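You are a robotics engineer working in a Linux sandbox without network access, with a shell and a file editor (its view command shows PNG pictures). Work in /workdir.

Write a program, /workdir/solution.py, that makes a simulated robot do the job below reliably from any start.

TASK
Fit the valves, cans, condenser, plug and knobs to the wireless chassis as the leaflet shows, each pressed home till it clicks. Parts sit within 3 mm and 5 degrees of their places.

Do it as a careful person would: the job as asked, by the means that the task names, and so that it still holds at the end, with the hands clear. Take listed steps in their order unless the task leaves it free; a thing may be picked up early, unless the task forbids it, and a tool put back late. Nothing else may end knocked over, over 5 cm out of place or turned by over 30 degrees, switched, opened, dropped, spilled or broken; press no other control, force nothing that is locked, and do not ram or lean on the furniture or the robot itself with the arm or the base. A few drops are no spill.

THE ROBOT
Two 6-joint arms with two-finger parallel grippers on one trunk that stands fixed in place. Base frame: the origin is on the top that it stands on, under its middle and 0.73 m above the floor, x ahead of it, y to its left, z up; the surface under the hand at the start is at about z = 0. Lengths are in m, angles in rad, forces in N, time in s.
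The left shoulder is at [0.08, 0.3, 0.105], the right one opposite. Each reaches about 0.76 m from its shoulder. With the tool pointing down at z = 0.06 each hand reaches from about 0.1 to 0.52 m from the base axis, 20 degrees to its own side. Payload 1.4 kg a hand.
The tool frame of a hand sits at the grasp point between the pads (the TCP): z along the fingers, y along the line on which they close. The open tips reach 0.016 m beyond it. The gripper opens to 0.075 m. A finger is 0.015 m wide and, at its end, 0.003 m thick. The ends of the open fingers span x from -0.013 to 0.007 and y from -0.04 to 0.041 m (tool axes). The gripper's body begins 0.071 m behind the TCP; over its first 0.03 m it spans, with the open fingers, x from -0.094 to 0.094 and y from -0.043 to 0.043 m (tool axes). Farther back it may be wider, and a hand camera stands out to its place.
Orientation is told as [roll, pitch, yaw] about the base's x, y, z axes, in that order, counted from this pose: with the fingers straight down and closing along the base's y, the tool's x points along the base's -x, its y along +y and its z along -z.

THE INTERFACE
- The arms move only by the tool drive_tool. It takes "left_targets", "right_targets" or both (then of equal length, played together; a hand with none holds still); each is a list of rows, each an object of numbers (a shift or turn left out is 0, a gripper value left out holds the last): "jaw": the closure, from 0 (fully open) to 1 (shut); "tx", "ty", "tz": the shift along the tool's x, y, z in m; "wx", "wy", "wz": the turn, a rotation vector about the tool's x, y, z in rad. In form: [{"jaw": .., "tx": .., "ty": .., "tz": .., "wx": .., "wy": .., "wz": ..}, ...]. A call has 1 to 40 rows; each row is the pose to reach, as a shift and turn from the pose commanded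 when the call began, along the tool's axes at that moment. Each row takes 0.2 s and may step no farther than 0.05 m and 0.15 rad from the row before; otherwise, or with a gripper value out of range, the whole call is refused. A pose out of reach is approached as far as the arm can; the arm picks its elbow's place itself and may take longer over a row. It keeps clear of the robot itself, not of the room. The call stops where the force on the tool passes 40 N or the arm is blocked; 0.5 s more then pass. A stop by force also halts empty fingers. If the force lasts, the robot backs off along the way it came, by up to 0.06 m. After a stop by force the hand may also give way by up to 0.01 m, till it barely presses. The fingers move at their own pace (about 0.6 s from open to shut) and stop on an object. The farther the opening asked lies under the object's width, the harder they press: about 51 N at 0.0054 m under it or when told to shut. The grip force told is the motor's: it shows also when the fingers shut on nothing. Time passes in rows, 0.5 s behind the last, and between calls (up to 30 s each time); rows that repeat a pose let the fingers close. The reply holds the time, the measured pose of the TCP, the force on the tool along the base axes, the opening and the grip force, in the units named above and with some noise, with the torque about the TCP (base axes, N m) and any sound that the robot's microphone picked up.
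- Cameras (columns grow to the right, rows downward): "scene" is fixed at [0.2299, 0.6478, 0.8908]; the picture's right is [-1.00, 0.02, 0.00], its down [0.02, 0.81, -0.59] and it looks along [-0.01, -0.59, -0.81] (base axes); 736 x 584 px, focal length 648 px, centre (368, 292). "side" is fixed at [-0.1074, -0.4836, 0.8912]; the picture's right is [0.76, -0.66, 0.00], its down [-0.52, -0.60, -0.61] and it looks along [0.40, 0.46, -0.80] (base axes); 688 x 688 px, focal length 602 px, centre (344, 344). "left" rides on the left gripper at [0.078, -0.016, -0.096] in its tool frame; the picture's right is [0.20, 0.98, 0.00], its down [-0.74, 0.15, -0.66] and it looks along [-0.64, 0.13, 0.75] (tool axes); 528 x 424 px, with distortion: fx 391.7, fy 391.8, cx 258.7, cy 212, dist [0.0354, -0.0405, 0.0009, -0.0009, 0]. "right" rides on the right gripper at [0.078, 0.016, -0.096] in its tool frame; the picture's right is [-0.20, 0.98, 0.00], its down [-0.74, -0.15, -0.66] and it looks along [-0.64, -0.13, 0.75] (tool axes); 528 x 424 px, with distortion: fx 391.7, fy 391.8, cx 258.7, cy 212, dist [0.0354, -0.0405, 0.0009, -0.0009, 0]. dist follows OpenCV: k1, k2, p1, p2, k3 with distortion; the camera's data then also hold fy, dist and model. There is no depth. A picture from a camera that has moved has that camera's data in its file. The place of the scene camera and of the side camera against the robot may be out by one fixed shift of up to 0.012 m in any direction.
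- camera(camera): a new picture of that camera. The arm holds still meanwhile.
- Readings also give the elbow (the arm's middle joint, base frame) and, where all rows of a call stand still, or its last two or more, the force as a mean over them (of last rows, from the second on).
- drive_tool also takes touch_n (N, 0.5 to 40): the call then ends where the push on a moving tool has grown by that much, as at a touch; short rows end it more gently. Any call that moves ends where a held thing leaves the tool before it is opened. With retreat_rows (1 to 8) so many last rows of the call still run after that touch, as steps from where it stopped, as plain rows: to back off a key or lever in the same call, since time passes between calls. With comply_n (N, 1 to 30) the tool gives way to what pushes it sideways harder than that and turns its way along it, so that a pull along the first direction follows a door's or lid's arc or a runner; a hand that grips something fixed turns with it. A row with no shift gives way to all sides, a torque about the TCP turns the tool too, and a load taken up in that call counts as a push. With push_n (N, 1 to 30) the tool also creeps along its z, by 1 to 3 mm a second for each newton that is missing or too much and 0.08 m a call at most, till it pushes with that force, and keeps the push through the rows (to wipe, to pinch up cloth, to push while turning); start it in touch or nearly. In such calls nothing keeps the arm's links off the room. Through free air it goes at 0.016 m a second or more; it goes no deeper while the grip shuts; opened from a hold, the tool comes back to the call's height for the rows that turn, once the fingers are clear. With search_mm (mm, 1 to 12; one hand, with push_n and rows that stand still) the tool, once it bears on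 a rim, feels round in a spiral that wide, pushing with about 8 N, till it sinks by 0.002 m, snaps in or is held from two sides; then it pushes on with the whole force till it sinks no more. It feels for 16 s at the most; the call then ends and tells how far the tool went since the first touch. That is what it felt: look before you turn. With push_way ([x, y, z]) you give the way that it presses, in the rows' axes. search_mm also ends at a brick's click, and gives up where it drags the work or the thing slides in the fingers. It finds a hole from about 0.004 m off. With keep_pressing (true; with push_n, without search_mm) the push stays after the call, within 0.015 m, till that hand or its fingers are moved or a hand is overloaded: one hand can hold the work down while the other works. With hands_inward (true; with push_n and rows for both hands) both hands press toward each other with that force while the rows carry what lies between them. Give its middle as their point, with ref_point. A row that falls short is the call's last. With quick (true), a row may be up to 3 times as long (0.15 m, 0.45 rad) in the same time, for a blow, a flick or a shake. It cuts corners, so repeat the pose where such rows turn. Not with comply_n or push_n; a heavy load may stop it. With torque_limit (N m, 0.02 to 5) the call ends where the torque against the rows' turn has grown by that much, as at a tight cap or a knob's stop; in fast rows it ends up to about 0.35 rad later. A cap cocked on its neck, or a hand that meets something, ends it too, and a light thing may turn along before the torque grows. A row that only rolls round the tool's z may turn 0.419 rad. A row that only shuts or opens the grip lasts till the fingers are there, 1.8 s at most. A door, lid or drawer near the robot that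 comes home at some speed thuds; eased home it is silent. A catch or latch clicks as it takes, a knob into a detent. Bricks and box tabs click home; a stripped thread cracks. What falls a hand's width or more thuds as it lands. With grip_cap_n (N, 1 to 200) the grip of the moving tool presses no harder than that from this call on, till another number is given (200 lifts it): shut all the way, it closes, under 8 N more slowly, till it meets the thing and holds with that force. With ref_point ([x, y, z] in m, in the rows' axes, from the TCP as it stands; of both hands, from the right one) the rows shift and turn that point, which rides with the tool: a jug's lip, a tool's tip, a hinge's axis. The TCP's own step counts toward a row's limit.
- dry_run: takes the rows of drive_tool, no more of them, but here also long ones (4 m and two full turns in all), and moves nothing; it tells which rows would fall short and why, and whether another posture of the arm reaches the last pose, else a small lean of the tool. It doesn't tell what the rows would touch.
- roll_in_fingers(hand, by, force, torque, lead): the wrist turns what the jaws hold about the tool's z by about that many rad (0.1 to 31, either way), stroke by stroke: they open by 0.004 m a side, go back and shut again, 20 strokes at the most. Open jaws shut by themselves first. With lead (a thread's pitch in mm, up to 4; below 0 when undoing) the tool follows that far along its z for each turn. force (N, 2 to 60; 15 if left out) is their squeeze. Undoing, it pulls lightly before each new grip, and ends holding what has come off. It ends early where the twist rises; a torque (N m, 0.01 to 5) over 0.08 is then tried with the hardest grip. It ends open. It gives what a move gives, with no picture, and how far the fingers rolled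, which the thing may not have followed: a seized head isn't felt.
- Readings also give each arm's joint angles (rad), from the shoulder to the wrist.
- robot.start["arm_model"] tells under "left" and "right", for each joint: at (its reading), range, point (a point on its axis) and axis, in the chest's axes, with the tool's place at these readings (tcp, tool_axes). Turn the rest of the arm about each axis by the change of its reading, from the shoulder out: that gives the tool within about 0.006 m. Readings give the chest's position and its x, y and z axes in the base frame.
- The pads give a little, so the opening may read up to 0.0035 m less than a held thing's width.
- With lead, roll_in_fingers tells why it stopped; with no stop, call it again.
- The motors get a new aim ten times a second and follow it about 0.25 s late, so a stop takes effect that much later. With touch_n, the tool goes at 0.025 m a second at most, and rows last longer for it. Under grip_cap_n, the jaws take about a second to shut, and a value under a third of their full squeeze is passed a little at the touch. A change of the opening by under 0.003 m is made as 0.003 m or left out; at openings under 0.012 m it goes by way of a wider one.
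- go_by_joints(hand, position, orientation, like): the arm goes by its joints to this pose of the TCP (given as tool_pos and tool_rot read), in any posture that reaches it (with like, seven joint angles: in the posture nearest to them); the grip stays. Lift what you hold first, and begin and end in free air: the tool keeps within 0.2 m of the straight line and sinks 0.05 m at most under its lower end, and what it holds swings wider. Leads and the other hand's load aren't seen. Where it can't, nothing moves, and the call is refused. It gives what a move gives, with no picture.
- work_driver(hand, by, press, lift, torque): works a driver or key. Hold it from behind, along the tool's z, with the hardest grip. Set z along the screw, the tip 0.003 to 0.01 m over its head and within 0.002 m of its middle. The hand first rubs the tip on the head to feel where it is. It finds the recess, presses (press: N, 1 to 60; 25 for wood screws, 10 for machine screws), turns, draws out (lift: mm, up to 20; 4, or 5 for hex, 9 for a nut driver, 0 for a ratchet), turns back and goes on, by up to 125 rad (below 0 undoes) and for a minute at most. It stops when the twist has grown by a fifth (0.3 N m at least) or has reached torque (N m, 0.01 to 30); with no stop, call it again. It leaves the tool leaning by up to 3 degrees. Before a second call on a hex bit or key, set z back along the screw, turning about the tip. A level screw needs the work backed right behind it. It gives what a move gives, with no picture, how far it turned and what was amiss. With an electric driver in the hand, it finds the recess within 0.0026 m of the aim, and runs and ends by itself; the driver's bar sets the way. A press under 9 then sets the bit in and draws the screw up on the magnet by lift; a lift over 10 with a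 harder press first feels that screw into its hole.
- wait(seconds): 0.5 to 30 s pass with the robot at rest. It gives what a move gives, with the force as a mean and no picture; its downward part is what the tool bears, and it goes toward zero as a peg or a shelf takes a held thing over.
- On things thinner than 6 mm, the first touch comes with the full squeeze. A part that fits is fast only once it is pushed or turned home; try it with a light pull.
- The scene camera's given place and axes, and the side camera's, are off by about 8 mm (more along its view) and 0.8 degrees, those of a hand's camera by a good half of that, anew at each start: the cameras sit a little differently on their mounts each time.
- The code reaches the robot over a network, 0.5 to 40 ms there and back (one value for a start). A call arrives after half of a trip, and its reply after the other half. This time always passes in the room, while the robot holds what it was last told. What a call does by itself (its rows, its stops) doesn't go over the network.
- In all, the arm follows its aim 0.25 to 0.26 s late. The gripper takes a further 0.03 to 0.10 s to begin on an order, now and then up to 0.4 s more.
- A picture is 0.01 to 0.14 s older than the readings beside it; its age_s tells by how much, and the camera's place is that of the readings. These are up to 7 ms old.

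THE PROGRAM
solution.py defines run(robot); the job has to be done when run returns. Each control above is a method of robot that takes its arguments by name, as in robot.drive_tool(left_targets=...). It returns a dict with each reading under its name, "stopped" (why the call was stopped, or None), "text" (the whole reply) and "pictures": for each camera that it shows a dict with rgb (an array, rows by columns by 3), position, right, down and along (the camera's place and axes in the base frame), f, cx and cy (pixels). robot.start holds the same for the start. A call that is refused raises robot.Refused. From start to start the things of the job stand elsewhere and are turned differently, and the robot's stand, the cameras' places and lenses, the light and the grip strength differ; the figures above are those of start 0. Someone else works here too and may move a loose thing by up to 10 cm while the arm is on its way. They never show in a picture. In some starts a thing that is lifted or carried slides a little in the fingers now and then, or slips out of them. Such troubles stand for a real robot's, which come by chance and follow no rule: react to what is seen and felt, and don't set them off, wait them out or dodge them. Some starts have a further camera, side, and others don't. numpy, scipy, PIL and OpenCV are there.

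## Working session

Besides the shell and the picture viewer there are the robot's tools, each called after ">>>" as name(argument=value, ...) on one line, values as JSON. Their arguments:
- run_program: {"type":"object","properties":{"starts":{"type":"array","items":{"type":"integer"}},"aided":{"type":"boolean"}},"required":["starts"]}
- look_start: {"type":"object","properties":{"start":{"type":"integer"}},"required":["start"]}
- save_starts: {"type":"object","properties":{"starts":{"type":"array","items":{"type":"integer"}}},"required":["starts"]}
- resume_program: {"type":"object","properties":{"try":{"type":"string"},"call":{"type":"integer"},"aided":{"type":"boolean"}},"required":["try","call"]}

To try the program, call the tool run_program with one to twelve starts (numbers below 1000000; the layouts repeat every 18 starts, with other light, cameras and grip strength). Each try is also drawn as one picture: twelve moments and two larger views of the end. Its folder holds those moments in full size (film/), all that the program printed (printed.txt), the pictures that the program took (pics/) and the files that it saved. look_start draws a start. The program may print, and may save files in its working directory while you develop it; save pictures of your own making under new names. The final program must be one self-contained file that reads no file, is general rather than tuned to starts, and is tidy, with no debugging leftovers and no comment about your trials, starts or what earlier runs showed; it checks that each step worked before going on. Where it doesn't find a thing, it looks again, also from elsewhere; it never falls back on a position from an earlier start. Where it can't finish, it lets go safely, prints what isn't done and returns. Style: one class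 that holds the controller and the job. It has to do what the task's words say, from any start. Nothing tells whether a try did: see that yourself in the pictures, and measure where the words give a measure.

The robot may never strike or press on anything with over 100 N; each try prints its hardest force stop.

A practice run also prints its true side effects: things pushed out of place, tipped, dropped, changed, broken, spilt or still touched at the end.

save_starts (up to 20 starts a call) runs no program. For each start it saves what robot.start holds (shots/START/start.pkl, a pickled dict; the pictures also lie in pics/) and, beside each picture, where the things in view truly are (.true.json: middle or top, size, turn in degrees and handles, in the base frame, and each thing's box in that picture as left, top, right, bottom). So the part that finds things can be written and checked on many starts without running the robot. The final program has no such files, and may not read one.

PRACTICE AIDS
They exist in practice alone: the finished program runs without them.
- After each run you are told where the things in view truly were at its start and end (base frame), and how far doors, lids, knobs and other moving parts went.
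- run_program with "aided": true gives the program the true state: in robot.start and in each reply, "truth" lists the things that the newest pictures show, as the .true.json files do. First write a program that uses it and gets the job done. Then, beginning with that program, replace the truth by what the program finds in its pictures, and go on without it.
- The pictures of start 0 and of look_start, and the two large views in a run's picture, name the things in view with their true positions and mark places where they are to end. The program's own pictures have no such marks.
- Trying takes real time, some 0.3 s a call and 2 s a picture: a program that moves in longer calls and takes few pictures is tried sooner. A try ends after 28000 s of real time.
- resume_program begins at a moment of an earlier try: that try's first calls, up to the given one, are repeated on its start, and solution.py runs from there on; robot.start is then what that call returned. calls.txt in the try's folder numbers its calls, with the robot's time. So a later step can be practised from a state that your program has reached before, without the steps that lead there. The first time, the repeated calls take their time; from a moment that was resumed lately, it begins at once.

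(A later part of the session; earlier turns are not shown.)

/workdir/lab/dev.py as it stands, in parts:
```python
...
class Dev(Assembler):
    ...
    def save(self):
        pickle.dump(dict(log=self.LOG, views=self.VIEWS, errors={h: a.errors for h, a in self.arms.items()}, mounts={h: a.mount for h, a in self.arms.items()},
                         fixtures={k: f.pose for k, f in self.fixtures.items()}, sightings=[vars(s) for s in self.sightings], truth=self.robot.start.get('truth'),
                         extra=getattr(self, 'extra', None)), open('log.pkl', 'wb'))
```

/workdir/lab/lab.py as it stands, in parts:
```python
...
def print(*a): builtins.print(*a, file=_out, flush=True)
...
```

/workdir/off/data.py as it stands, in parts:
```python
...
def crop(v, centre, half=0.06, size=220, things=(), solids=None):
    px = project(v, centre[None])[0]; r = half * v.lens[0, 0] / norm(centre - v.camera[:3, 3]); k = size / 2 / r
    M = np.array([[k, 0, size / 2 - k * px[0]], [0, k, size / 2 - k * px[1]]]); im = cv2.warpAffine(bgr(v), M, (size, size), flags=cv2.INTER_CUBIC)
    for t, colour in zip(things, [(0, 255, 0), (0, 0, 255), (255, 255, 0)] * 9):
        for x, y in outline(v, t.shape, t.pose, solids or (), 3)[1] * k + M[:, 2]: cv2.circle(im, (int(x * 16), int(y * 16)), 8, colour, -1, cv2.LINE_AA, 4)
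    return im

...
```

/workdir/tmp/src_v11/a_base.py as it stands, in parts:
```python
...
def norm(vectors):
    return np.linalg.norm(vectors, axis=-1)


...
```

>>> run_program(starts=[100,101,102,103,104,105,106,107,108,109,110,111], aided=false)

```text
start 100: the program ran to its end; ended at 1909 s after 1095 calls; force stops 0; side effects: none; picture: runs/036_start100/film.png
truly, at the start (base frame, m): wireless chassis middle [0.274, 0.106, 0.04], turned -93.0 degrees; red valve middle [0.273, 0.275, 0.016], turned -90.0 degrees; gold valve middle [0.32, 0.468, 0.021], turned 69.0 degrees; grey valve middle [0.415, 0.412, 0.044], turned -90.0 degrees; slim glass valve middle [0.218, 0.385, 0.021], turned 98.0 degrees; fat glass valve middle [0.357, 0.339, 0.03], turned 103.0 degrees; screening can middle [0.321, -0.098, 0.029], turned 126.0 degrees; screening can middle [0.444, -0.181, 0.029], turned 141.0 degrees; blue condenser middle [0.378, -0.236, 0.025], turned 174.0 degrees; brown knob middle [0.24, -0.093, 0.02], turned 162.0 degrees; cream knob middle [0.391, -0.106, 0.02], turned 139.0 degrees; brown knob middle [0.285, -0.222, 0.02], turned 139.0 degrees; black voltage plug middle [0.297, -0.265, 0.017], turned -5.0 degrees; valve board middle [0.34, 0.37, 0.01], turned -90.0 degrees; yellow shirt middle [0.317, -0.379, 0.024], its own corners (two of the hem, then the upper outer ends) [[0.221, -0.366, 0.005], [0.403, -0.291, 0.003], [0.36, -0.354, 0.008], [0.323, -0.434, 0.003]], the middle of its top edge [0.293, -0.313, 0.001], 20% lying open; knob board middle [0.34, -0.175, 0.011], turned -90.0 degrees
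truly, at the end (base frame, m): wireless chassis middle [0.274, 0.106, 0.04], turned -94.0 degrees; red valve middle [0.281, 0.226, 0.081], turned 18.0 degrees; gold valve middle [0.278, 0.167, 0.085], turned 151.0 degrees; grey valve middle [0.274, 0.106, 0.076], turned -153.0 degrees; slim glass valve middle [0.27, 0.046, 0.086], turned -77.0 degrees; fat glass valve middle [0.267, -0.014, 0.082], turned -6.0 degrees; screening can middle [0.34, 0.147, 0.066], turned 41.0 degrees; screening can middle [0.344, 0.217, 0.066], turned -172.0 degrees; blue condenser middle [0.335, 0.077, 0.07], turned -136.0 degrees; brown knob middle [0.217, 0.22, 0.056], turned -52.0 degrees; cream knob middle [0.212, 0.145, 0.056], turned 168.0 degrees; brown knob middle [0.208, 0.07, 0.056], turned -75.0 degrees; black voltage plug middle [0.203, -0.005, 0.056], turned 86.0 degrees; yellow shirt middle [0.317, -0.379, 0.024], its own corners (two of the hem, then the upper outer ends) [[0.221, -0.366, 0.005], [0.403, -0.291, 0.003], [0.36, -0.354, 0.008], [0.323, -0.434, 0.003]], the middle of its top edge [0.293, -0.313, 0.001], 20% lying open; valve board middle [0.34, 0.37, 0.01], turned -90.0 degrees; checked cloth middle [0.33, 0.578, 0.022], its own corners [[0.299, 0.488, 0.001], [0.413, 0.552, 0.001], [0.427, 0.579, 0.001], [0.192, 0.629, 0.001]], 28% lying open
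Trouble: stopped in row 9 (right hand): the held thing left the tool; the commanded pose is now the measured one.
All parts are fitted.

start 101: the program ran to its end; ended at 1720 s after 1008 calls; force stops 0; side effects: none; picture: runs/036_start101/film.png
truly, at the start (base frame, m): wireless chassis middle [0.252, 0.024, 0.04], turned -173.0 degrees; red valve middle [0.377, 0.384, 0.015], turned 87.0 degrees; gold valve middle [0.28, 0.38, 0.016], turned 116.0 degrees; grey valve middle [0.312, 0.197, 0.025], turned 25.0 degrees; slim glass valve middle [0.181, 0.199, 0.025], turned 90.0 degrees; fat glass valve middle [0.213, 0.263, 0.03], turned -73.0 degrees; screening can middle [0.386, -0.208, 0.029], turned 34.0 degrees; screening can middle [0.508, -0.337, 0.019], turned 151.0 degrees; blue condenser middle [0.342, -0.33, 0.025], turned 148.0 degrees; brown knob middle [0.188, -0.224, 0.02], turned 167.0 degrees; cream knob middle [0.29, -0.255, 0.02], turned -90.0 degrees; brown knob middle [0.26, -0.317, 0.02], turned -68.0 degrees; black voltage plug middle [0.311, -0.203, 0.017], turned 15.0 degrees; valve board middle [0.29, 0.27, 0.01], turned -90.0 degrees; knob board middle [0.29, -0.275, 0.011], turned -90.0 degrees; checked cloth middle [0.279, 0.477, 0.022], its own corners [[0.247, 0.388, 0.001], [0.363, 0.452, 0.001], [0.377, 0.48, 0.001], [0.142, 0.529, 0.001]], 28% lying open
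truly, at the end (base frame, m): wireless chassis middle [0.252, 0.024, 0.04], turned -173.0 degrees; red valve middle [0.371, 0.039, 0.081], turned -121.0 degrees; gold valve middle [0.312, 0.032, 0.085], turned 109.0 degrees; grey valve middle [0.252, 0.025, 0.076], turned 166.0 degrees; slim glass valve middle [0.193, 0.017, 0.086], turned 138.0 degrees; fat glass valve middle [0.133, 0.009, 0.082], turned -83.0 degrees; screening can middle [0.374, -0.024, 0.066], turned -98.0 degrees; screening can middle [0.305, -0.033, 0.066], turned -106.0 degrees; blue condenser middle [0.235, -0.042, 0.07], turned 108.0 degrees; brown knob middle [0.204, 0.082, 0.056], turned 174.0 degrees; cream knob middle [0.279, 0.092, 0.056], turned -174.0 degrees; brown knob middle [0.353, 0.101, 0.056], turned 150.0 degrees; black voltage plug middle [0.13, 0.073, 0.056], turned 7.0 degrees; yellow shirt middle [0.267, -0.479, 0.024], its own corners (two of the hem, then the upper outer ends) [[0.171, -0.466, 0.005], [0.353, -0.391, 0.003], [0.31, -0.454, 0.008], [0.273, -0.534, 0.003]], the middle of its top edge [0.243, -0.413, 0.001], 20% lying open; checked cloth middle [0.279, 0.477, 0.022], its own corners [[0.247, 0.388, 0.001], [0.363, 0.452, 0.001], [0.377, 0.48, 0.001], [0.142, 0.529, 0.001]], 28% lying open; knob board middle [0.29, -0.275, 0.011], turned -90.0 degrees
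All parts are fitted.

start 102: the program ran to its end; ended at 1627 s after 983 calls; force stops 0; side effects: none; picture: runs/036_start102/film.png
truly, at the start (base frame, m): wireless chassis middle [0.271, -0.046, 0.04], turned -158.0 degrees; red valve middle [0.457, 0.343, 0.016], turned 48.0 degrees; gold valve middle [0.415, 0.178, 0.053], turned -90.0 degrees; grey valve middle [0.176, 0.148, 0.015], turned 16.0 degrees; slim glass valve middle [0.338, 0.306, 0.023], turned 45.0 degrees; fat glass valve middle [0.355, 0.157, 0.03], turned -34.0 degrees; screening can middle [0.415, -0.263, 0.036], turned -90.0 degrees; screening can middle [0.415, -0.325, 0.036], turned -90.0 degrees; blue condenser middle [0.512, -0.239, 0.015], turned -115.0 degrees; brown knob middle [0.237, -0.388, 0.02], turned 88.0 degrees; cream knob middle [0.34, -0.305, 0.02], turned -90.0 degrees; brown knob middle [0.288, -0.328, 0.02], turned 118.0 degrees; black voltage plug middle [0.364, -0.22, 0.013], turned -89.0 degrees; knob board middle [0.34, -0.325, 0.011], turned -90.0 degrees; valve board middle [0.34, 0.22, 0.01], turned -90.0 degrees; checked cloth middle [0.329, 0.427, 0.022], its own corners [[0.297, 0.338, 0.001], [0.413, 0.402, 0.001], [0.427, 0.43, 0.001], [0.192, 0.479, 0.001]], 28% lying open
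truly, at the end (base frame, m): wireless chassis middle [0.271, -0.046, 0.04], turned -158.0 degrees; red valve middle [0.382, 0.0, 0.081], turned -157.0 degrees; gold valve middle [0.327, -0.023, 0.085], turned -20.0 degrees; grey valve middle [0.271, -0.046, 0.076], turned 97.0 degrees; slim glass valve middle [0.216, -0.069, 0.086], turned 170.0 degrees; fat glass valve middle [0.161, -0.091, 0.082], turned 142.0 degrees; screening can middle [0.337, -0.087, 0.066], turned 64.0 degrees; screening can middle [0.401, -0.061, 0.066], turned 52.0 degrees; blue condenser middle [0.272, -0.114, 0.07], turned -125.0 degrees; brown knob middle [0.348, 0.055, 0.056], turned 79.0 degrees; cream knob middle [0.279, 0.026, 0.056], turned -23.0 degrees; brown knob middle [0.21, -0.002, 0.056], turned -144.0 degrees; black voltage plug middle [0.141, -0.03, 0.056], turned -158.0 degrees; checked cloth middle [0.329, 0.427, 0.022], its own corners [[0.297, 0.338, 0.001], [0.413, 0.402, 0.001], [0.427, 0.43, 0.001], [0.192, 0.479, 0.001]], 28% lying open; yellow shirt middle [0.317, -0.529, 0.024], its own corners (two of the hem, then the upper outer ends) [[0.221, -0.516, 0.005], [0.403, -0.441, 0.003], [0.36, -0.504, 0.008], [0.323, -0.584, 0.003]], the middle of its top edge [0.293, -0.463, 0.001], 20% lying open; knob board middle [0.34, -0.325, 0.011], turned -90.0 degrees
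All parts are fitted.

start 103: the program ran to its end; ended at 1700 s after 999 calls; force stops 0; side effects: none; picture: runs/036_start103/film.png
truly, at the start (base frame, m): wireless chassis middle [0.282, 0.056, 0.04], turned -141.0 degrees; red valve middle [0.355, 0.358, 0.026], turned -143.0 degrees; gold valve middle [0.415, 0.278, 0.053], turned -90.0 degrees; grey valve middle [0.469, 0.341, 0.02], turned -49.0 degrees; slim glass valve middle [0.239, 0.261, 0.024], turned 24.0 degrees; fat glass valve middle [0.364, 0.261, 0.03], turned -9.0 degrees; screening can middle [0.415, -0.163, 0.036], turned -90.0 degrees; screening can middle [0.401, -0.237, 0.029], turned -111.0 degrees; blue condenser middle [0.473, -0.215, 0.02], turned 67.0 degrees; brown knob middle [0.22, -0.225, 0.015], turned -130.0 degrees; cream knob middle [0.34, -0.205, 0.02], turned -90.0 degrees; brown knob middle [0.282, -0.229, 0.02], turned -104.0 degrees; black voltage plug middle [0.363, -0.163, 0.017], turned 180.0 degrees; valve board middle [0.34, 0.32, 0.01], turned -90.0 degrees; knob board middle [0.34, -0.225, 0.011], turned -90.0 degrees; yellow shirt middle [0.317, -0.429, 0.024], its own corners (two of the hem, then the upper outer ends) [[0.221, -0.416, 0.005], [0.403, -0.341, 0.003], [0.36, -0.404, 0.008], [0.323, -0.484, 0.003]], the middle of its top edge [0.293, -0.363, 0.001], 20% lying open
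truly, at the end (base frame, m): wireless chassis middle [0.282, 0.056, 0.04], turned -141.0 degrees; red valve middle [0.376, 0.131, 0.081], turned 155.0 degrees; gold valve middle [0.329, 0.094, 0.085], turned -145.0 degrees; grey valve middle [0.282, 0.056, 0.076], turned -21.0 degrees; slim glass valve middle [0.235, 0.019, 0.086], turned 127.0 degrees; fat glass valve middle [0.188, -0.019, 0.082], turned -39.0 degrees; screening can middle [0.411, 0.079, 0.066], turned -117.0 degrees; screening can middle [0.357, 0.035, 0.066], turned 97.0 degrees; blue condenser middle [0.302, -0.009, 0.07], turned -78.0 degrees; brown knob middle [0.328, 0.175, 0.056], turned -87.0 degrees; cream knob middle [0.269, 0.128, 0.056], turned -164.0 degrees; brown knob middle [0.211, 0.081, 0.056], turned -37.0 degrees; black voltage plug middle [0.152, 0.034, 0.056], turned 39.0 degrees; yellow shirt middle [0.317, -0.429, 0.024], its own corners (two of the hem, then the upper outer ends) [[0.221, -0.416, 0.005], [0.403, -0.341, 0.003], [0.36, -0.404, 0.008], [0.323, -0.484, 0.003]], the middle of its top edge [0.293, -0.363, 0.001], 20% lying open; checked cloth middle [0.329, 0.527, 0.022], its own corners [[0.297, 0.438, 0.001], [0.413, 0.502, 0.001], [0.427, 0.53, 0.001], [0.192, 0.579, 0.001]], 28% lying open; valve board middle [0.34, 0.32, 0.01], turned -90.0 degrees
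All parts are fitted.

start 104: the program ran to its end; ended at 1655 s after 998 calls; force stops 0; side effects: none; picture: runs/036_start104/film.png
truly, at the start (base frame, m): wireless chassis middle [0.32, 0.044, 0.04], turned 175.0 degrees; red valve middle [0.256, 0.295, 0.049], turned -81.0 degrees; gold valve middle [0.31, 0.323, 0.027], turned -135.0 degrees; grey valve middle [0.368, 0.213, 0.025], turned -42.0 degrees; slim glass valve middle [0.431, 0.347, 0.025], turned 107.0 degrees; fat glass valve middle [0.336, 0.266, 0.05], turned -81.0 degrees; screening can middle [0.415, -0.213, 0.036], turned -90.0 degrees; screening can middle [0.469, -0.297, 0.024], turned 35.0 degrees; blue condenser middle [0.415, -0.337, 0.04], turned -90.0 degrees; brown knob middle [0.225, -0.175, 0.016], turned -63.0 degrees; cream knob middle [0.348, -0.187, 0.02], turned -108.0 degrees; brown knob middle [0.247, -0.284, 0.02], turned -87.0 degrees; black voltage plug middle [0.313, -0.356, 0.017], turned -150.0 degrees; valve board middle [0.336, 0.266, 0.01], turned -81.0 degrees; knob board middle [0.34, -0.275, 0.011], turned -90.0 degrees; checked cloth middle [0.329, 0.477, 0.022], its own corners [[0.297, 0.388, 0.001], [0.413, 0.452, 0.001], [0.427, 0.48, 0.001], [0.192, 0.529, 0.001]], 28% lying open
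truly, at the end (base frame, m): wireless chassis middle [0.32, 0.044, 0.04], turned 175.0 degrees; red valve middle [0.44, 0.034, 0.081], turned 168.0 degrees; gold valve middle [0.38, 0.039, 0.085], turned -45.0 degrees; grey valve middle [0.32, 0.045, 0.077], turned 54.0 degrees; slim glass valve middle [0.26, 0.05, 0.086], turned -64.0 degrees; fat glass valve middle [0.201, 0.053, 0.082], turned -128.0 degrees; screening can middle [0.429, -0.028, 0.066], turned -50.0 degrees; screening can middle [0.36, -0.022, 0.066], turned -92.0 degrees; blue condenser middle [0.29, -0.017, 0.07], turned -125.0 degrees; brown knob middle [0.435, 0.099, 0.056], turned -34.0 degrees; cream knob middle [0.36, 0.105, 0.056], turned -159.0 degrees; brown knob middle [0.285, 0.111, 0.056], turned -152.0 degrees; black voltage plug middle [0.21, 0.117, 0.056], turned 175.0 degrees; yellow shirt middle [0.317, -0.479, 0.024], its own corners (two of the hem, then the upper outer ends) [[0.221, -0.466, 0.005], [0.403, -0.391, 0.003], [0.36, -0.454, 0.008], [0.323, -0.534, 0.003]], the middle of its top edge [0.293, -0.413, 0.001], 20% lying open; checked cloth middle [0.329, 0.477, 0.022], its own corners [[0.297, 0.388, 0.001], [0.413, 0.452, 0.001], [0.427, 0.48, 0.001], [0.192, 0.529, 0.001]], 28% lying open; knob board middle [0.34, -0.275, 0.011], turned -90.0 degrees
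Trouble: the fingers didn't get round the plug.
All parts are fitted.

start 105: the program ran to its end; ended at 1830 s after 1059 calls; force stops 1, the hardest at 40 N; side effects: none; picture: runs/036_start105/film.png
truly, at the start (base frame, m): wireless chassis middle [0.33, -0.045, 0.04], turned -90.0 degrees; red valve middle [0.321, 0.298, 0.026], turned -172.0 degrees; gold valve middle [0.357, 0.155, 0.027], turned -112.0 degrees; grey valve middle [0.415, 0.262, 0.044], turned -90.0 degrees; slim glass valve middle [0.187, 0.179, 0.015], turned -172.0 degrees; fat glass valve middle [0.487, 0.154, 0.02], turned 0.0 degrees; screening can middle [0.415, -0.263, 0.036], turned -90.0 degrees; screening can middle [0.437, -0.324, 0.029], turned -52.0 degrees; blue condenser middle [0.512, -0.361, 0.015], turned -136.0 degrees; brown knob middle [0.292, -0.408, 0.02], turned -11.0 degrees; cream knob middle [0.349, -0.241, 0.02], turned -16.0 degrees; brown knob middle [0.265, -0.355, 0.02], turned -90.0 degrees; black voltage plug middle [0.238, -0.263, 0.017], turned -57.0 degrees; knob board middle [0.34, -0.325, 0.011], turned -90.0 degrees; valve board middle [0.34, 0.22, 0.01], turned -90.0 degrees; checked cloth middle [0.329, 0.427, 0.022], its own corners [[0.297, 0.338, 0.001], [0.413, 0.402, 0.001], [0.427, 0.43, 0.001], [0.192, 0.479, 0.001]], 28% lying open
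truly, at the end (base frame, m): wireless chassis middle [0.33, -0.045, 0.04], turned -90.0 degrees; red valve middle [0.33, 0.075, 0.081], turned 136.0 degrees; gold valve middle [0.33, 0.015, 0.085], turned 171.0 degrees; grey valve middle [0.33, -0.046, 0.076], turned -165.0 degrees; slim glass valve middle [0.331, -0.105, 0.086], turned 26.0 degrees; fat glass valve middle [0.33, -0.165, 0.082], turned 143.0 degrees; screening can middle [0.393, 0.0, 0.066], turned -90.0 degrees; screening can middle [0.393, 0.07, 0.066], turned -163.0 degrees; blue condenser middle [0.393, -0.07, 0.07], turned 175.0 degrees; brown knob middle [0.266, 0.065, 0.056], turned 18.0 degrees; cream knob middle [0.266, -0.01, 0.056], turned 162.0 degrees; brown knob middle [0.266, -0.085, 0.056], turned 18.0 degrees; black voltage plug middle [0.266, -0.16, 0.056], turned 90.0 degrees; checked cloth middle [0.329, 0.427, 0.022], its own corners [[0.297, 0.338, 0.001], [0.413, 0.402, 0.001], [0.427, 0.43, 0.001], [0.192, 0.479, 0.001]], 28% lying open; yellow shirt middle [0.317, -0.529, 0.024], its own corners (two of the hem, then the upper outer ends) [[0.221, -0.516, 0.005], [0.403, -0.441, 0.003], [0.36, -0.504, 0.008], [0.323, -0.584, 0.003]], the middle of its top edge [0.293, -0.463, 0.001], 20% lying open; knob board middle [0.34, -0.325, 0.011], turned -90.0 degrees
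All parts are fitted.

start 106: the program ran to its end; ended at 1594 s after 949 calls; force stops 0; side effects: none; picture: runs/036_start106/film.png
truly, at the start (base frame, m): wireless chassis middle [0.304, 0.002, 0.04], turned 16.0 degrees; red valve middle [0.168, 0.124, 0.016], turned 49.0 degrees; gold valve middle [0.415, 0.228, 0.053], turned -90.0 degrees; grey valve middle [0.314, 0.338, 0.025], turned -144.0 degrees; slim glass valve middle [0.341, 0.196, 0.024], turned 7.0 degrees; fat glass valve middle [0.34, 0.27, 0.05], turned -90.0 degrees; screening can middle [0.445, -0.196, 0.029], turned 77.0 degrees; screening can middle [0.372, -0.272, 0.029], turned 10.0 degrees; blue condenser middle [0.534, -0.388, 0.015], turned 138.0 degrees; brown knob middle [0.241, -0.358, 0.02], turned -92.0 degrees; cream knob middle [0.283, -0.232, 0.02], turned -93.0 degrees; brown knob middle [0.248, -0.31, 0.02], turned 24.0 degrees; black voltage plug middle [0.397, -0.348, 0.017], turned 46.0 degrees; valve board middle [0.34, 0.27, 0.01], turned -90.0 degrees; knob board middle [0.34, -0.275, 0.011], turned -90.0 degrees; checked cloth middle [0.329, 0.477, 0.022], its own corners [[0.297, 0.388, 0.001], [0.413, 0.452, 0.001], [0.427, 0.48, 0.001], [0.192, 0.529, 0.001]], 28% lying open
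truly, at the end (base frame, m): wireless chassis middle [0.304, 0.002, 0.04], turned 16.0 degrees; red valve middle [0.189, -0.032, 0.081], turned -156.0 degrees; gold valve middle [0.246, -0.015, 0.085], turned -119.0 degrees; grey valve middle [0.304, 0.002, 0.076], turned 158.0 degrees; slim glass valve middle [0.362, 0.019, 0.086], turned 167.0 degrees; fat glass valve middle [0.419, 0.036, 0.082], turned -105.0 degrees; screening can middle [0.176, 0.03, 0.066], turned -44.0 degrees; screening can middle [0.243, 0.05, 0.066], turned 136.0 degrees; blue condenser middle [0.31, 0.069, 0.07], turned -161.0 degrees; brown knob middle [0.216, -0.09, 0.056], turned -158.0 degrees; cream knob middle [0.288, -0.069, 0.056], turned -137.0 degrees; brown knob middle [0.36, -0.048, 0.056], turned -81.0 degrees; black voltage plug middle [0.432, -0.027, 0.056], turned -164.0 degrees; yellow shirt middle [0.317, -0.479, 0.024], its own corners (two of the hem, then the upper outer ends) [[0.221, -0.466, 0.005], [0.403, -0.391, 0.003], [0.36, -0.454, 0.008], [0.323, -0.534, 0.003]], the middle of its top edge [0.293, -0.413, 0.001], 20% lying open; checked cloth middle [0.329, 0.477, 0.022], its own corners [[0.297, 0.388, 0.001], [0.413, 0.452, 0.001], [0.427, 0.48, 0.001], [0.192, 0.529, 0.001]], 28% lying open; valve board middle [0.34, 0.27, 0.01], turned -90.0 degrees
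All parts are fitted.

start 107: the program ran to its end; ended at 1503 s after 902 calls; force stops 1, the hardest at 40 N; side effects: none; picture: runs/036_start107/film.png
truly, at the start (base frame, m): wireless chassis middle [0.298, 0.029, 0.04], turned 1.0 degrees; red valve middle [0.361, 0.262, 0.026], turned -1.0 degrees; gold valve middle [0.415, 0.278, 0.053], turned -90.0 degrees; grey valve middle [0.328, 0.417, 0.019], turned 64.0 degrees; slim glass valve middle [0.313, 0.287, 0.025], turned 5.0 degrees; fat glass valve middle [0.249, 0.461, 0.02], turned -109.0 degrees; screening can middle [0.314, -0.137, 0.029], turned 170.0 degrees; screening can middle [0.501, -0.236, 0.019], turned 5.0 degrees; blue condenser middle [0.415, -0.287, 0.04], turned -90.0 degrees; brown knob middle [0.28, -0.301, 0.02], turned 47.0 degrees; cream knob middle [0.422, -0.136, 0.02], turned -15.0 degrees; brown knob middle [0.265, -0.255, 0.02], turned -90.0 degrees; black voltage plug middle [0.34, -0.285, 0.026], turned -90.0 degrees; valve board middle [0.34, 0.32, 0.01], turned -90.0 degrees; knob board middle [0.34, -0.225, 0.011], turned -90.0 degrees; yellow shirt middle [0.317, -0.429, 0.024], its own corners (two of the hem, then the upper outer ends) [[0.221, -0.416, 0.005], [0.403, -0.341, 0.003], [0.36, -0.404, 0.008], [0.323, -0.484, 0.003]], the middle of its top edge [0.293, -0.363, 0.001], 20% lying open
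truly, at the end (base frame, m): wireless chassis middle [0.298, 0.029, 0.04], turned 1.0 degrees; red valve middle [0.178, 0.027, 0.081], turned -110.0 degrees; gold valve middle [0.238, 0.028, 0.085], turned -74.0 degrees; grey valve middle [0.298, 0.029, 0.076], turned -172.0 degrees; slim glass valve middle [0.358, 0.031, 0.086], turned 127.0 degrees; fat glass valve middle [0.418, 0.032, 0.082], turned -169.0 degrees; screening can middle [0.182, 0.09, 0.066], turned -90.0 degrees; screening can middle [0.252, 0.091, 0.066], turned -70.0 degrees; blue condenser middle [0.322, 0.092, 0.07], turned -105.0 degrees; brown knob middle [0.189, -0.037, 0.056], turned -67.0 degrees; cream knob middle [0.264, -0.036, 0.056], turned -164.0 degrees; brown knob middle [0.339, -0.034, 0.056], turned -164.0 degrees; black voltage plug middle [0.414, -0.033, 0.056], turned 1.0 degrees; yellow shirt middle [0.317, -0.429, 0.024], its own corners (two of the hem, then the upper outer ends) [[0.221, -0.416, 0.005], [0.403, -0.341, 0.003], [0.36, -0.404, 0.008], [0.323, -0.484, 0.003]], the middle of its top edge [0.293, -0.363, 0.001], 20% lying open; checked cloth middle [0.329, 0.527, 0.022], its own corners [[0.298, 0.438, 0.001], [0.413, 0.502, 0.001], [0.427, 0.53, 0.001], [0.192, 0.579, 0.001]], 28% lying open; valve board middle [0.34, 0.32, 0.01], turned -90.0 degrees
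All parts are fitted.

start 108: the program ran to its end; ended at 1607 s after 940 calls; force stops 1, the hardest at 40 N; side effects: none; picture: runs/036_start108/film.png
truly, at the start (base frame, m): wireless chassis middle [0.33, 0.005, 0.04], turned -90.0 degrees; red valve middle [0.143, 0.346, 0.016], turned 139.0 degrees; gold valve middle [0.366, 0.211, 0.027], turned 35.0 degrees; grey valve middle [0.429, 0.383, 0.015], turned 86.0 degrees; slim glass valve middle [0.286, 0.193, 0.024], turned 128.0 degrees; fat glass valve middle [0.327, 0.369, 0.02], turned 83.0 degrees; screening can middle [0.413, -0.188, 0.029], turned 137.0 degrees; screening can middle [0.563, -0.345, 0.019], turned 152.0 degrees; blue condenser middle [0.415, -0.337, 0.04], turned -90.0 degrees; brown knob middle [0.263, -0.352, 0.02], turned 45.0 degrees; cream knob middle [0.303, -0.2, 0.02], turned -92.0 degrees; brown knob middle [0.243, -0.27, 0.02], turned -9.0 degrees; black voltage plug middle [0.342, -0.284, 0.017], turned -73.0 degrees; valve board middle [0.34, 0.27, 0.01], turned -90.0 degrees; knob board middle [0.34, -0.275, 0.011], turned -90.0 degrees; checked cloth middle [0.33, 0.477, 0.022], its own corners [[0.297, 0.388, 0.001], [0.413, 0.452, 0.001], [0.427, 0.48, 0.001], [0.192, 0.529, 0.001]], 28% lying open
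truly, at the end (base frame, m): wireless chassis middle [0.33, 0.005, 0.04], turned -90.0 degrees; red valve middle [0.331, 0.125, 0.081], turned 72.0 degrees; gold valve middle [0.33, 0.065, 0.085], turned -28.0 degrees; grey valve middle [0.33, 0.005, 0.076], turned 90.0 degrees; slim glass valve middle [0.33, -0.055, 0.086], turned -64.0 degrees; fat glass valve middle [0.33, -0.116, 0.082], turned 103.0 degrees; screening can middle [0.393, 0.12, 0.066], turned 180.0 degrees; screening can middle [0.393, 0.05, 0.066], turned 57.0 degrees; blue condenser middle [0.393, -0.02, 0.07], turned -119.0 degrees; brown knob middle [0.266, -0.035, 0.056], turned 164.0 degrees; cream knob middle [0.266, 0.04, 0.056], turned 73.0 degrees; brown knob middle [0.266, 0.115, 0.056], turned 155.0 degrees; black voltage plug middle [0.266, -0.11, 0.056], turned 90.0 degrees; yellow shirt middle [0.317, -0.479, 0.024], its own corners (two of the hem, then the upper outer ends) [[0.221, -0.466, 0.005], [0.403, -0.391, 0.003], [0.36, -0.454, 0.008], [0.323, -0.534, 0.003]], the middle of its top edge [0.293, -0.413, 0.001], 20% lying open; checked cloth middle [0.33, 0.477, 0.022], its own corners [[0.297, 0.388, 0.001], [0.413, 0.452, 0.001], [0.427, 0.48, 0.001], [0.192, 0.529, 0.001]], 28% lying open; knob board middle [0.34, -0.275, 0.011], turned -90.0 degrees
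All parts are fitted.

start 109: the program ran to its end; ended at 1632 s after 977 calls; force stops 0; side effects: none; picture: runs/036_start109/film.png
truly, at the start (base frame, m): wireless chassis middle [0.26, 0.02, 0.04], turned -91.0 degrees; red valve middle [0.362, 0.31, 0.025], turned 89.0 degrees; gold valve middle [0.415, 0.228, 0.053], turned -90.0 degrees; grey valve middle [0.415, 0.312, 0.044], turned -90.0 degrees; slim glass valve middle [0.265, 0.228, 0.054], turned -90.0 degrees; fat glass valve middle [0.315, 0.375, 0.02], turned 91.0 degrees; screening can middle [0.415, -0.213, 0.036], turned -90.0 degrees; screening can middle [0.493, -0.335, 0.019], turned -67.0 degrees; blue condenser middle [0.39, -0.342, 0.025], turned 31.0 degrees; brown knob middle [0.263, -0.351, 0.02], turned 10.0 degrees; cream knob middle [0.332, -0.171, 0.017], turned 128.0 degrees; brown knob middle [0.337, -0.278, 0.02], turned -117.0 degrees; black voltage plug middle [0.458, -0.367, 0.014], turned 139.0 degrees; valve board middle [0.34, 0.27, 0.01], turned -90.0 degrees; knob board middle [0.34, -0.275, 0.011], turned -90.0 degrees; checked cloth middle [0.329, 0.478, 0.022], its own corners [[0.297, 0.389, 0.001], [0.413, 0.452, 0.001], [0.427, 0.479, 0.001], [0.192, 0.529, 0.001]], 28% lying open
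truly, at the end (base frame, m): wireless chassis middle [0.26, 0.02, 0.04], turned -91.0 degrees; red valve middle [0.262, 0.14, 0.081], turned 27.0 degrees; gold valve middle [0.261, 0.08, 0.085], turned -53.0 degrees; grey valve middle [0.26, 0.02, 0.076], turned -90.0 degrees; slim glass valve middle [0.261, -0.04, 0.086], turned -15.0 degrees; fat glass valve middle [0.259, -0.1, 0.082], turned 114.0 degrees; screening can middle [0.324, 0.134, 0.066], turned -43.0 degrees; screening can middle [0.323, 0.064, 0.066], turned -75.0 degrees; blue condenser middle [0.323, -0.006, 0.07], turned -104.0 degrees; brown knob middle [0.197, 0.131, 0.056], turned 64.0 degrees; cream knob middle [0.196, 0.056, 0.056], turned -8.0 degrees; brown knob middle [0.196, -0.019, 0.056], turned -72.0 degrees; black voltage plug middle [0.195, -0.094, 0.056], turned 89.0 degrees; checked cloth middle [0.329, 0.478, 0.022], its own corners [[0.297, 0.389, 0.001], [0.413, 0.452, 0.001], [0.427, 0.479, 0.001], [0.192, 0.529, 0.001]], 28% lying open; yellow shirt middle [0.317, -0.479, 0.024], its own corners (two of the hem, then the upper outer ends) [[0.221, -0.466, 0.005], [0.403, -0.391, 0.003], [0.36, -0.454, 0.008], [0.323, -0.534, 0.003]], the middle of its top edge [0.293, -0.413, 0.001], 20% lying open; valve board middle [0.34, 0.27, 0.01], turned -90.0 degrees
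Trouble: stopped in row 9 (left hand): the held thing left the tool; the commanded pose is now the measured one.
All parts are fitted.

start 110: the program ran to its end; ended at 1538 s after 922 calls; force stops 0; side effects: none; picture: runs/036_start110/film.png
truly, at the start (base frame, m): wireless chassis middle [0.33, 0.005, 0.04], turned -90.0 degrees; red valve middle [0.288, 0.332, 0.025], turned -77.0 degrees; gold valve middle [0.433, 0.232, 0.053], turned -84.0 degrees; grey valve middle [0.424, 0.315, 0.044], turned -84.0 degrees; slim glass valve middle [0.374, 0.19, 0.024], turned 60.0 degrees; fat glass valve middle [0.353, 0.337, 0.03], turned 175.0 degrees; screening can middle [0.388, -0.164, 0.019], turned 91.0 degrees; screening can middle [0.415, -0.275, 0.036], turned -90.0 degrees; blue condenser middle [0.404, -0.327, 0.025], turned 146.0 degrees; brown knob middle [0.22, -0.238, 0.016], turned 47.0 degrees; cream knob middle [0.355, -0.249, 0.02], turned -173.0 degrees; brown knob middle [0.32, -0.306, 0.02], turned -123.0 degrees; black voltage plug middle [0.275, -0.352, 0.017], turned -37.0 degrees; valve board middle [0.354, 0.265, 0.01], turned -84.0 degrees; knob board middle [0.34, -0.275, 0.011], turned -90.0 degrees; checked cloth middle [0.329, 0.477, 0.022], its own corners [[0.297, 0.388, 0.001], [0.413, 0.452, 0.001], [0.427, 0.48, 0.001], [0.192, 0.529, 0.001]], 28% lying open
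truly, at the end (base frame, m): wireless chassis middle [0.33, 0.005, 0.04], turned -90.0 degrees; red valve middle [0.33, 0.125, 0.081], turned 129.0 degrees; gold valve middle [0.33, 0.065, 0.085], turned 24.0 degrees; grey valve middle [0.33, 0.005, 0.076], turned -154.0 degrees; slim glass valve middle [0.33, -0.055, 0.086], turned 166.0 degrees; fat glass valve middle [0.33, -0.115, 0.082], turned -72.0 degrees; screening can middle [0.393, 0.12, 0.066], turned -133.0 degrees; screening can middle [0.393, 0.05, 0.066], turned -119.0 degrees; blue condenser middle [0.393, -0.02, 0.07], turned -33.0 degrees; brown knob middle [0.266, 0.115, 0.056], turned -125.0 degrees; cream knob middle [0.266, 0.04, 0.056], turned -54.0 degrees; brown knob middle [0.266, -0.035, 0.056], turned -109.0 degrees; black voltage plug middle [0.266, -0.11, 0.056], turned 90.0 degrees; yellow shirt middle [0.317, -0.479, 0.024], its own corners (two of the hem, then the upper outer ends) [[0.221, -0.466, 0.005], [0.403, -0.391, 0.003], [0.36, -0.454, 0.008], [0.323, -0.534, 0.003]], the middle of its top edge [0.293, -0.413, 0.001], 20% lying open; checked cloth middle [0.329, 0.477, 0.022], its own corners [[0.297, 0.388, 0.001], [0.413, 0.452, 0.001], [0.427, 0.48, 0.001], [0.192, 0.529, 0.001]], 28% lying open; knob board middle [0.34, -0.275, 0.011], turned -90.0 degrees
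All parts are fitted.

start 111: the program ran to its end; ended at 1651 s after 994 calls; force stops 1, the hardest at 40 N; side effects: none; picture: runs/036_start111/film.png
truly, at the start (base frame, m): wireless chassis middle [0.31, 0.01, 0.04], turned 153.0 degrees; red valve middle [0.204, 0.354, 0.015], turned 120.0 degrees; gold valve middle [0.415, 0.228, 0.053], turned -90.0 degrees; grey valve middle [0.415, 0.312, 0.044], turned -90.0 degrees; slim glass valve middle [0.308, 0.193, 0.025], turned 101.0 degrees; fat glass valve middle [0.34, 0.27, 0.05], turned -90.0 degrees; screening can middle [0.426, -0.183, 0.029], turned -38.0 degrees; screening can middle [0.392, -0.295, 0.029], turned -34.0 degrees; blue condenser middle [0.475, -0.33, 0.02], turned 1.0 degrees; brown knob middle [0.265, -0.225, 0.02], turned -90.0 degrees; cream knob middle [0.33, -0.186, 0.02], turned 26.0 degrees; brown knob middle [0.253, -0.29, 0.02], turned 88.0 degrees; black voltage plug middle [0.272, -0.173, 0.01], turned 180.0 degrees; valve board middle [0.34, 0.27, 0.01], turned -90.0 degrees; knob board middle [0.34, -0.275, 0.011], turned -90.0 degrees; checked cloth middle [0.329, 0.477, 0.022], its own corners [[0.297, 0.388, 0.001], [0.413, 0.452, 0.001], [0.427, 0.48, 0.001], [0.192, 0.529, 0.001]], 28% lying open
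truly, at the end (base frame, m): wireless chassis middle [0.31, 0.01, 0.04], turned 153.0 degrees; red valve middle [0.417, -0.044, 0.081], turned 123.0 degrees; gold valve middle [0.364, -0.017, 0.085], turned -39.0 degrees; grey valve middle [0.31, 0.01, 0.076], turned 144.0 degrees; slim glass valve middle [0.256, 0.037, 0.086], turned 45.0 degrees; fat glass valve middle [0.203, 0.064, 0.082], turned -68.0 degrees; screening can middle [0.384, -0.098, 0.066], turned 3.0 degrees; screening can middle [0.322, -0.066, 0.066], turned -107.0 degrees; blue condenser middle [0.259, -0.035, 0.07], turned -128.0 degrees; brown knob middle [0.437, 0.018, 0.056], turned -146.0 degrees; cream knob middle [0.37, 0.051, 0.056], turned -30.0 degrees; brown knob middle [0.303, 0.085, 0.056], turned 46.0 degrees; black voltage plug middle [0.236, 0.119, 0.056], turned 153.0 degrees; checked cloth middle [0.329, 0.477, 0.022], its own corners [[0.297, 0.388, 0.001], [0.413, 0.452, 0.001], [0.427, 0.48, 0.001], [0.192, 0.529, 0.001]], 28% lying open; yellow shirt middle [0.317, -0.479, 0.024], its own corners (two of the hem, then the upper outer ends) [[0.221, -0.466, 0.005], [0.403, -0.391, 0.003], [0.36, -0.454, 0.008], [0.323, -0.534, 0.003]], the middle of its top edge [0.293, -0.413, 0.001], 20% lying open; valve board middle [0.34, 0.27, 0.01], turned -90.0 degrees
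All parts are fitted.
```

```bash
cd /workdir; md5sum solution.py tmp/solution_v11.py; ls runs | tail -14; ls runs/036_start100 runs/036_start100/film; for s in $(seq 100 111); do echo "== $s: snaps $(grep -c -i 'snap' runs/036_start$s/calls.txt)"; cut -c1-200 runs/036_start$s/printed.txt; done; head -5 runs/036_start100/calls.txt | cut -c1-250
```

```text
1aac4bcbeea8a8f3e70e32ca8539d8e8  solution.py
1aac4bcbeea8a8f3e70e32ca8539d8e8  tmp/solution_v11.py
035_start98
035_start99
036_start100
036_start101
036_start102
036_start103
036_start104
036_start105
036_start106
036_start107
036_start108
036_start109
036_start110
036_start111
runs/036_start100:
calls.txt
film
film.png
pics
printed.txt
solution.py

runs/036_start100/film:
00_0s.png
01_55s.png
02_95s.png
03_168s.png
04_308s.png
05_472s.png
06_651s.png
07_899s.png
08_1110s.png
09_1372s.png
10_1602s.png
11_1909s.png
== 100: snaps 0
Trouble: stopped in row 9 (right hand): the held thing left the tool; the commanded pose is now the measured one.
All parts are fitted.
== 101: snaps 0
All parts are fitted.
== 102: snaps 0
All parts are fitted.
== 103: snaps 0
All parts are fitted.
== 104: snaps 0
Trouble: the fingers didn't get round the plug.
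All parts are fitted.
== 105: snaps 0
All parts are fitted.
== 106: snaps 0
All parts are fitted.
== 107: snaps 0
All parts are fitted.
== 108: snaps 0
All parts are fitted.
== 109: snaps 0
Trouble: stopped in row 9 (left hand): the held thing left the tool; the commanded pose is now the measured one.
All parts are fitted.
== 110: snaps 0
All parts are fitted.
== 111: snaps 0
All parts are fitted.
1 0.8 s go_by_joints
2 2.5 s drive_tool
3 3.2 s go_by_joints
4 5.1 s drive_tool
5 7.6 s drive_tool
```

View /workdir/runs/036_start100/film.png

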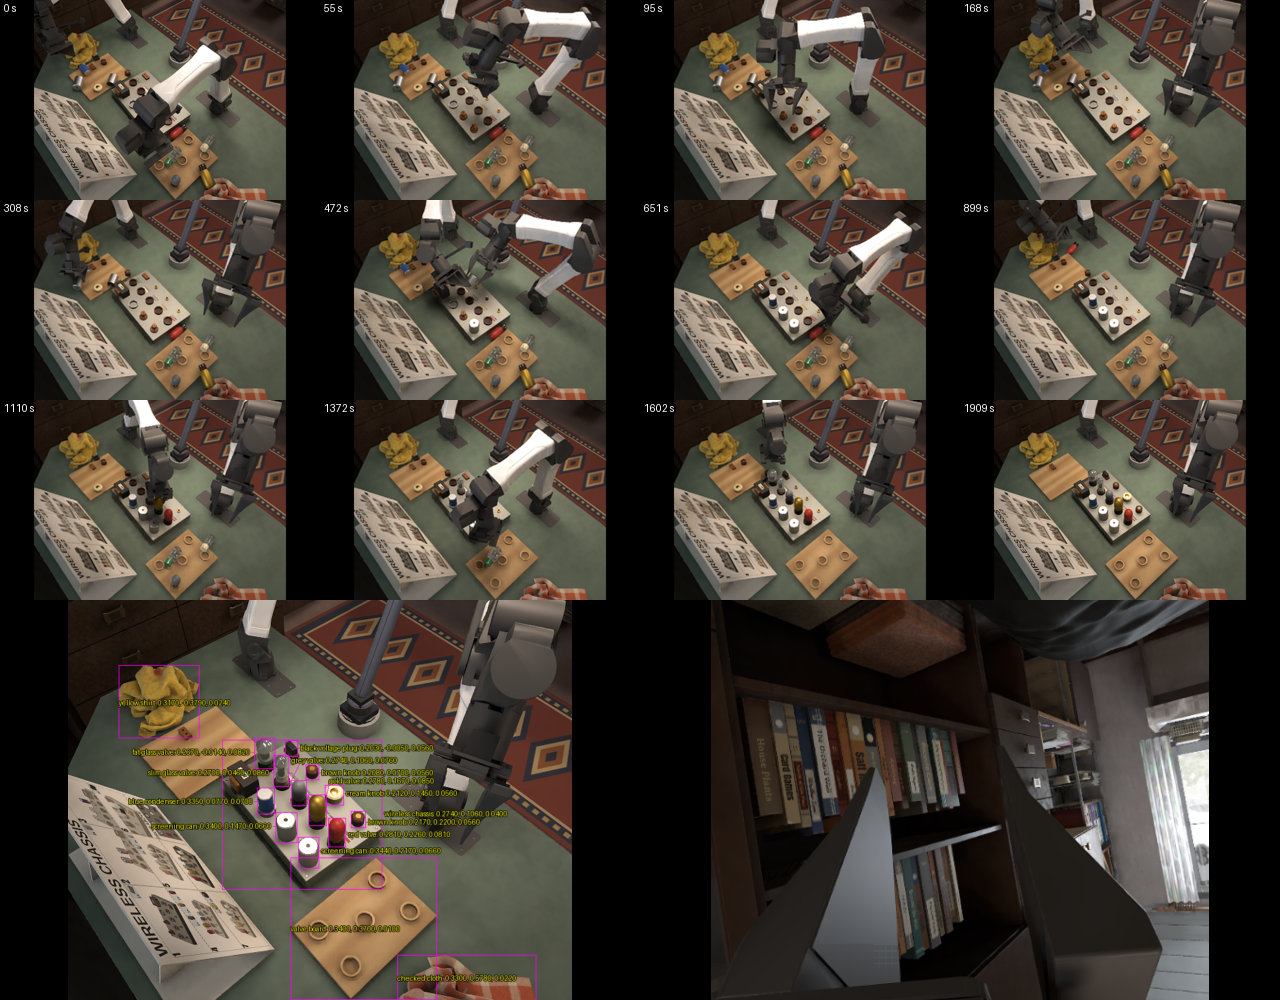

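```bash
cd /workdir; cat > off/end036.py <<'E'
import numpy as np, itertools
from scipy.optimize import least_squares
# chassis x y yaw | red gold grey slim fat can can cond knob cream knob plug (mm) | plug yaw
D={
100:"274 106 -94|281 226 81,278 167 85,274 106 76,270 46 86,267 -14 82,340 147 66,344 217 66,335 77 70,217 220 56,212 145 56,208 70 56,203 -5 56|86",
101:"252 24 -173|371 39 81,312 32 85,252 25 76,193 17 86,133 9 82,374 -24 66,305 -33 66,235 -42 70,204 82 56,279 92 56,353 101 56,130 73 56|7",
102:"271 -46 -158|382 0 81,327 -23 85,271 -46 76,216 -69 86,161 -91 82,337 -87 66,401 -61 66,272 -114 70,348 55 56,279 26 56,210 -2 56,141 -30 56|-158",
103:"282 56 -141|376 131 81,329 94 85,282 56 76,235 19 86,188 -19 82,411 79 66,357 35 66,302 -9 70,328 175 56,269 128 56,211 81 56,152 34 56|39",
104:"320 44 175|440 34 81,380 39 85,320 45 77,260 50 86,201 53 82,429 -28 66,360 -22 66,290 -17 70,435 99 56,360 105 56,285 111 56,210 117 56|175",
105:"330 -45 -90|330 75 81,330 15 85,330 -46 76,331 -105 86,330 -165 82,393 0 66,393 70 66,393 -70 70,266 65 56,266 -10 56,266 -85 56,266 -160 56|90",
106:"304 2 16|189 -32 81,246 -15 85,304 2 76,362 19 86,419 36 82,176 30 66,243 50 66,310 69 70,216 -90 56,288 -69 56,360 -48 56,432 -27 56|-164",
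107:"298 29 1|178 27 81,238 28 85,298 29 76,358 31 86,418 32 82,182 90 66,252 91 66,322 92 70,189 -37 56,264 -36 56,339 -34 56,414 -33 56|1",
108:"330 5 -90|331 125 81,330 65 85,330 5 76,330 -55 86,330 -116 82,393 120 66,393 50 66,393 -20 70,266 -35 56,266 40 56,266 115 56,266 -110 56|90",
109:"260 20 -91|262 140 81,261 80 85,260 20 76,261 -40 86,259 -100 82,324 134 66,323 64 66,323 -6 70,197 131 56,196 56 56,196 -19 56,195 -94 56|89",
110:"330 5 -90|330 125 81,330 65 85,330 5 76,330 -55 86,330 -115 82,393 120 66,393 50 66,393 -20 70,266 115 56,266 40 56,266 -35 56,266 -110 56|90",
111:"310 10 153|417 -44 81,364 -17 85,310 10 76,256 37 86,203 64 82,384 -98 66,322 -66 66,259 -35 70,437 18 56,370 51 56,303 85 56,236 119 56|153"}
N="red gold grey slim fat can can cond knob cream knob plug".split()
S={"red":[(-120,0,81)],"gold":[(-60,0,85)],"grey":[(0,0,76)],"slim":[(60,0,86)],"fat":[(120,0,82)],"can":[(-115,63,66),(-45,63,66)],"cond":[(25,63,70)],"knob":[(-110,-64,56),(40,-64,56)],"cream":[(-35,-64,56)],"plug":[(115,-64,56)]}
for s,t in D.items():
    c,p,py=t.split("|"); cx,cy,a=map(float,c.split()); P=np.array([list(map(float,q.split())) for q in p.split(",")])
    r=np.radians(a); R=np.array([[np.cos(r),-np.sin(r)],[np.sin(r),np.cos(r)]])
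    L=np.c_[(P[:,:2]-[cx,cy])@R,P[:,2]]
    d=[min(np.linalg.norm(l-np.array(z)) for z in S[n]) for n,l in zip(N,L)]
    print(s,"worst %.1f mm (%s)"%(max(d),N[int(np.argmax(d))]),"dz max",max(abs(l[2]-S[n][0][2]) for n,l in zip(N,L)),"plug yaw vs chassis",(float(py)-a)%360)
E
python3 off/end036.py; python3 - <<'E'
from PIL import Image, ImageDraw
import glob
ims=[]
for s in range(100,112):
    f=sorted(glob.glob(f'/workdir/runs/036_start{s}/film/11_*'))[0]
    im=Image.open(f).convert('RGB'); ims.append((s,im))
print(ims[0][1].size)
W,H=ims[0][1].size
out=Image.new('RGB',(4*480,3*400))
for i,(s,im) in enumerate(ims):
    w,h=im.size
    c=im.crop((int(w*.18),int(h*.08),int(w*.78),int(h*.72))).resize((480,400),Image.LANCZOS)
    ImageDraw.Draw(c).text((4,4),str(s),fill=(255,255,0))
    out.paste(c,((i%4)*480,(i//4)*400))
out.save('/workdir/tmp/ends036.png')
E
```

```text
100 worst 1.4 mm (red) dz max 0.0 plug yaw vs chassis 180.0
101 worst 1.0 mm (grey) dz max 0.0 plug yaw vs chassis 180.0
102 worst 1.3 mm (fat) dz max 0.0 plug yaw vs chassis 0.0
103 worst 0.9 mm (red) dz max 0.0 plug yaw vs chassis 180.0
104 worst 1.6 mm (fat) dz max 1.0 plug yaw vs chassis 0.0
105 worst 1.0 mm (grey) dz max 0.0 plug yaw vs chassis 180.0
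106 worst 1.0 mm (red) dz max 0.0 plug yaw vs chassis 180.0
107 worst 1.0 mm (slim) dz max 0.0 plug yaw vs chassis 0.0
108 worst 1.0 mm (red) dz max 0.0 plug yaw vs chassis 180.0
109 worst 2.0 mm (slim) dz max 0.0 plug yaw vs chassis 180.0
110 worst 0.0 mm (red) dz max 0.0 plug yaw vs chassis 180.0
111 worst 0.9 mm (knob) dz max 0.0 plug yaw vs chassis 0.0
(640, 400)
```

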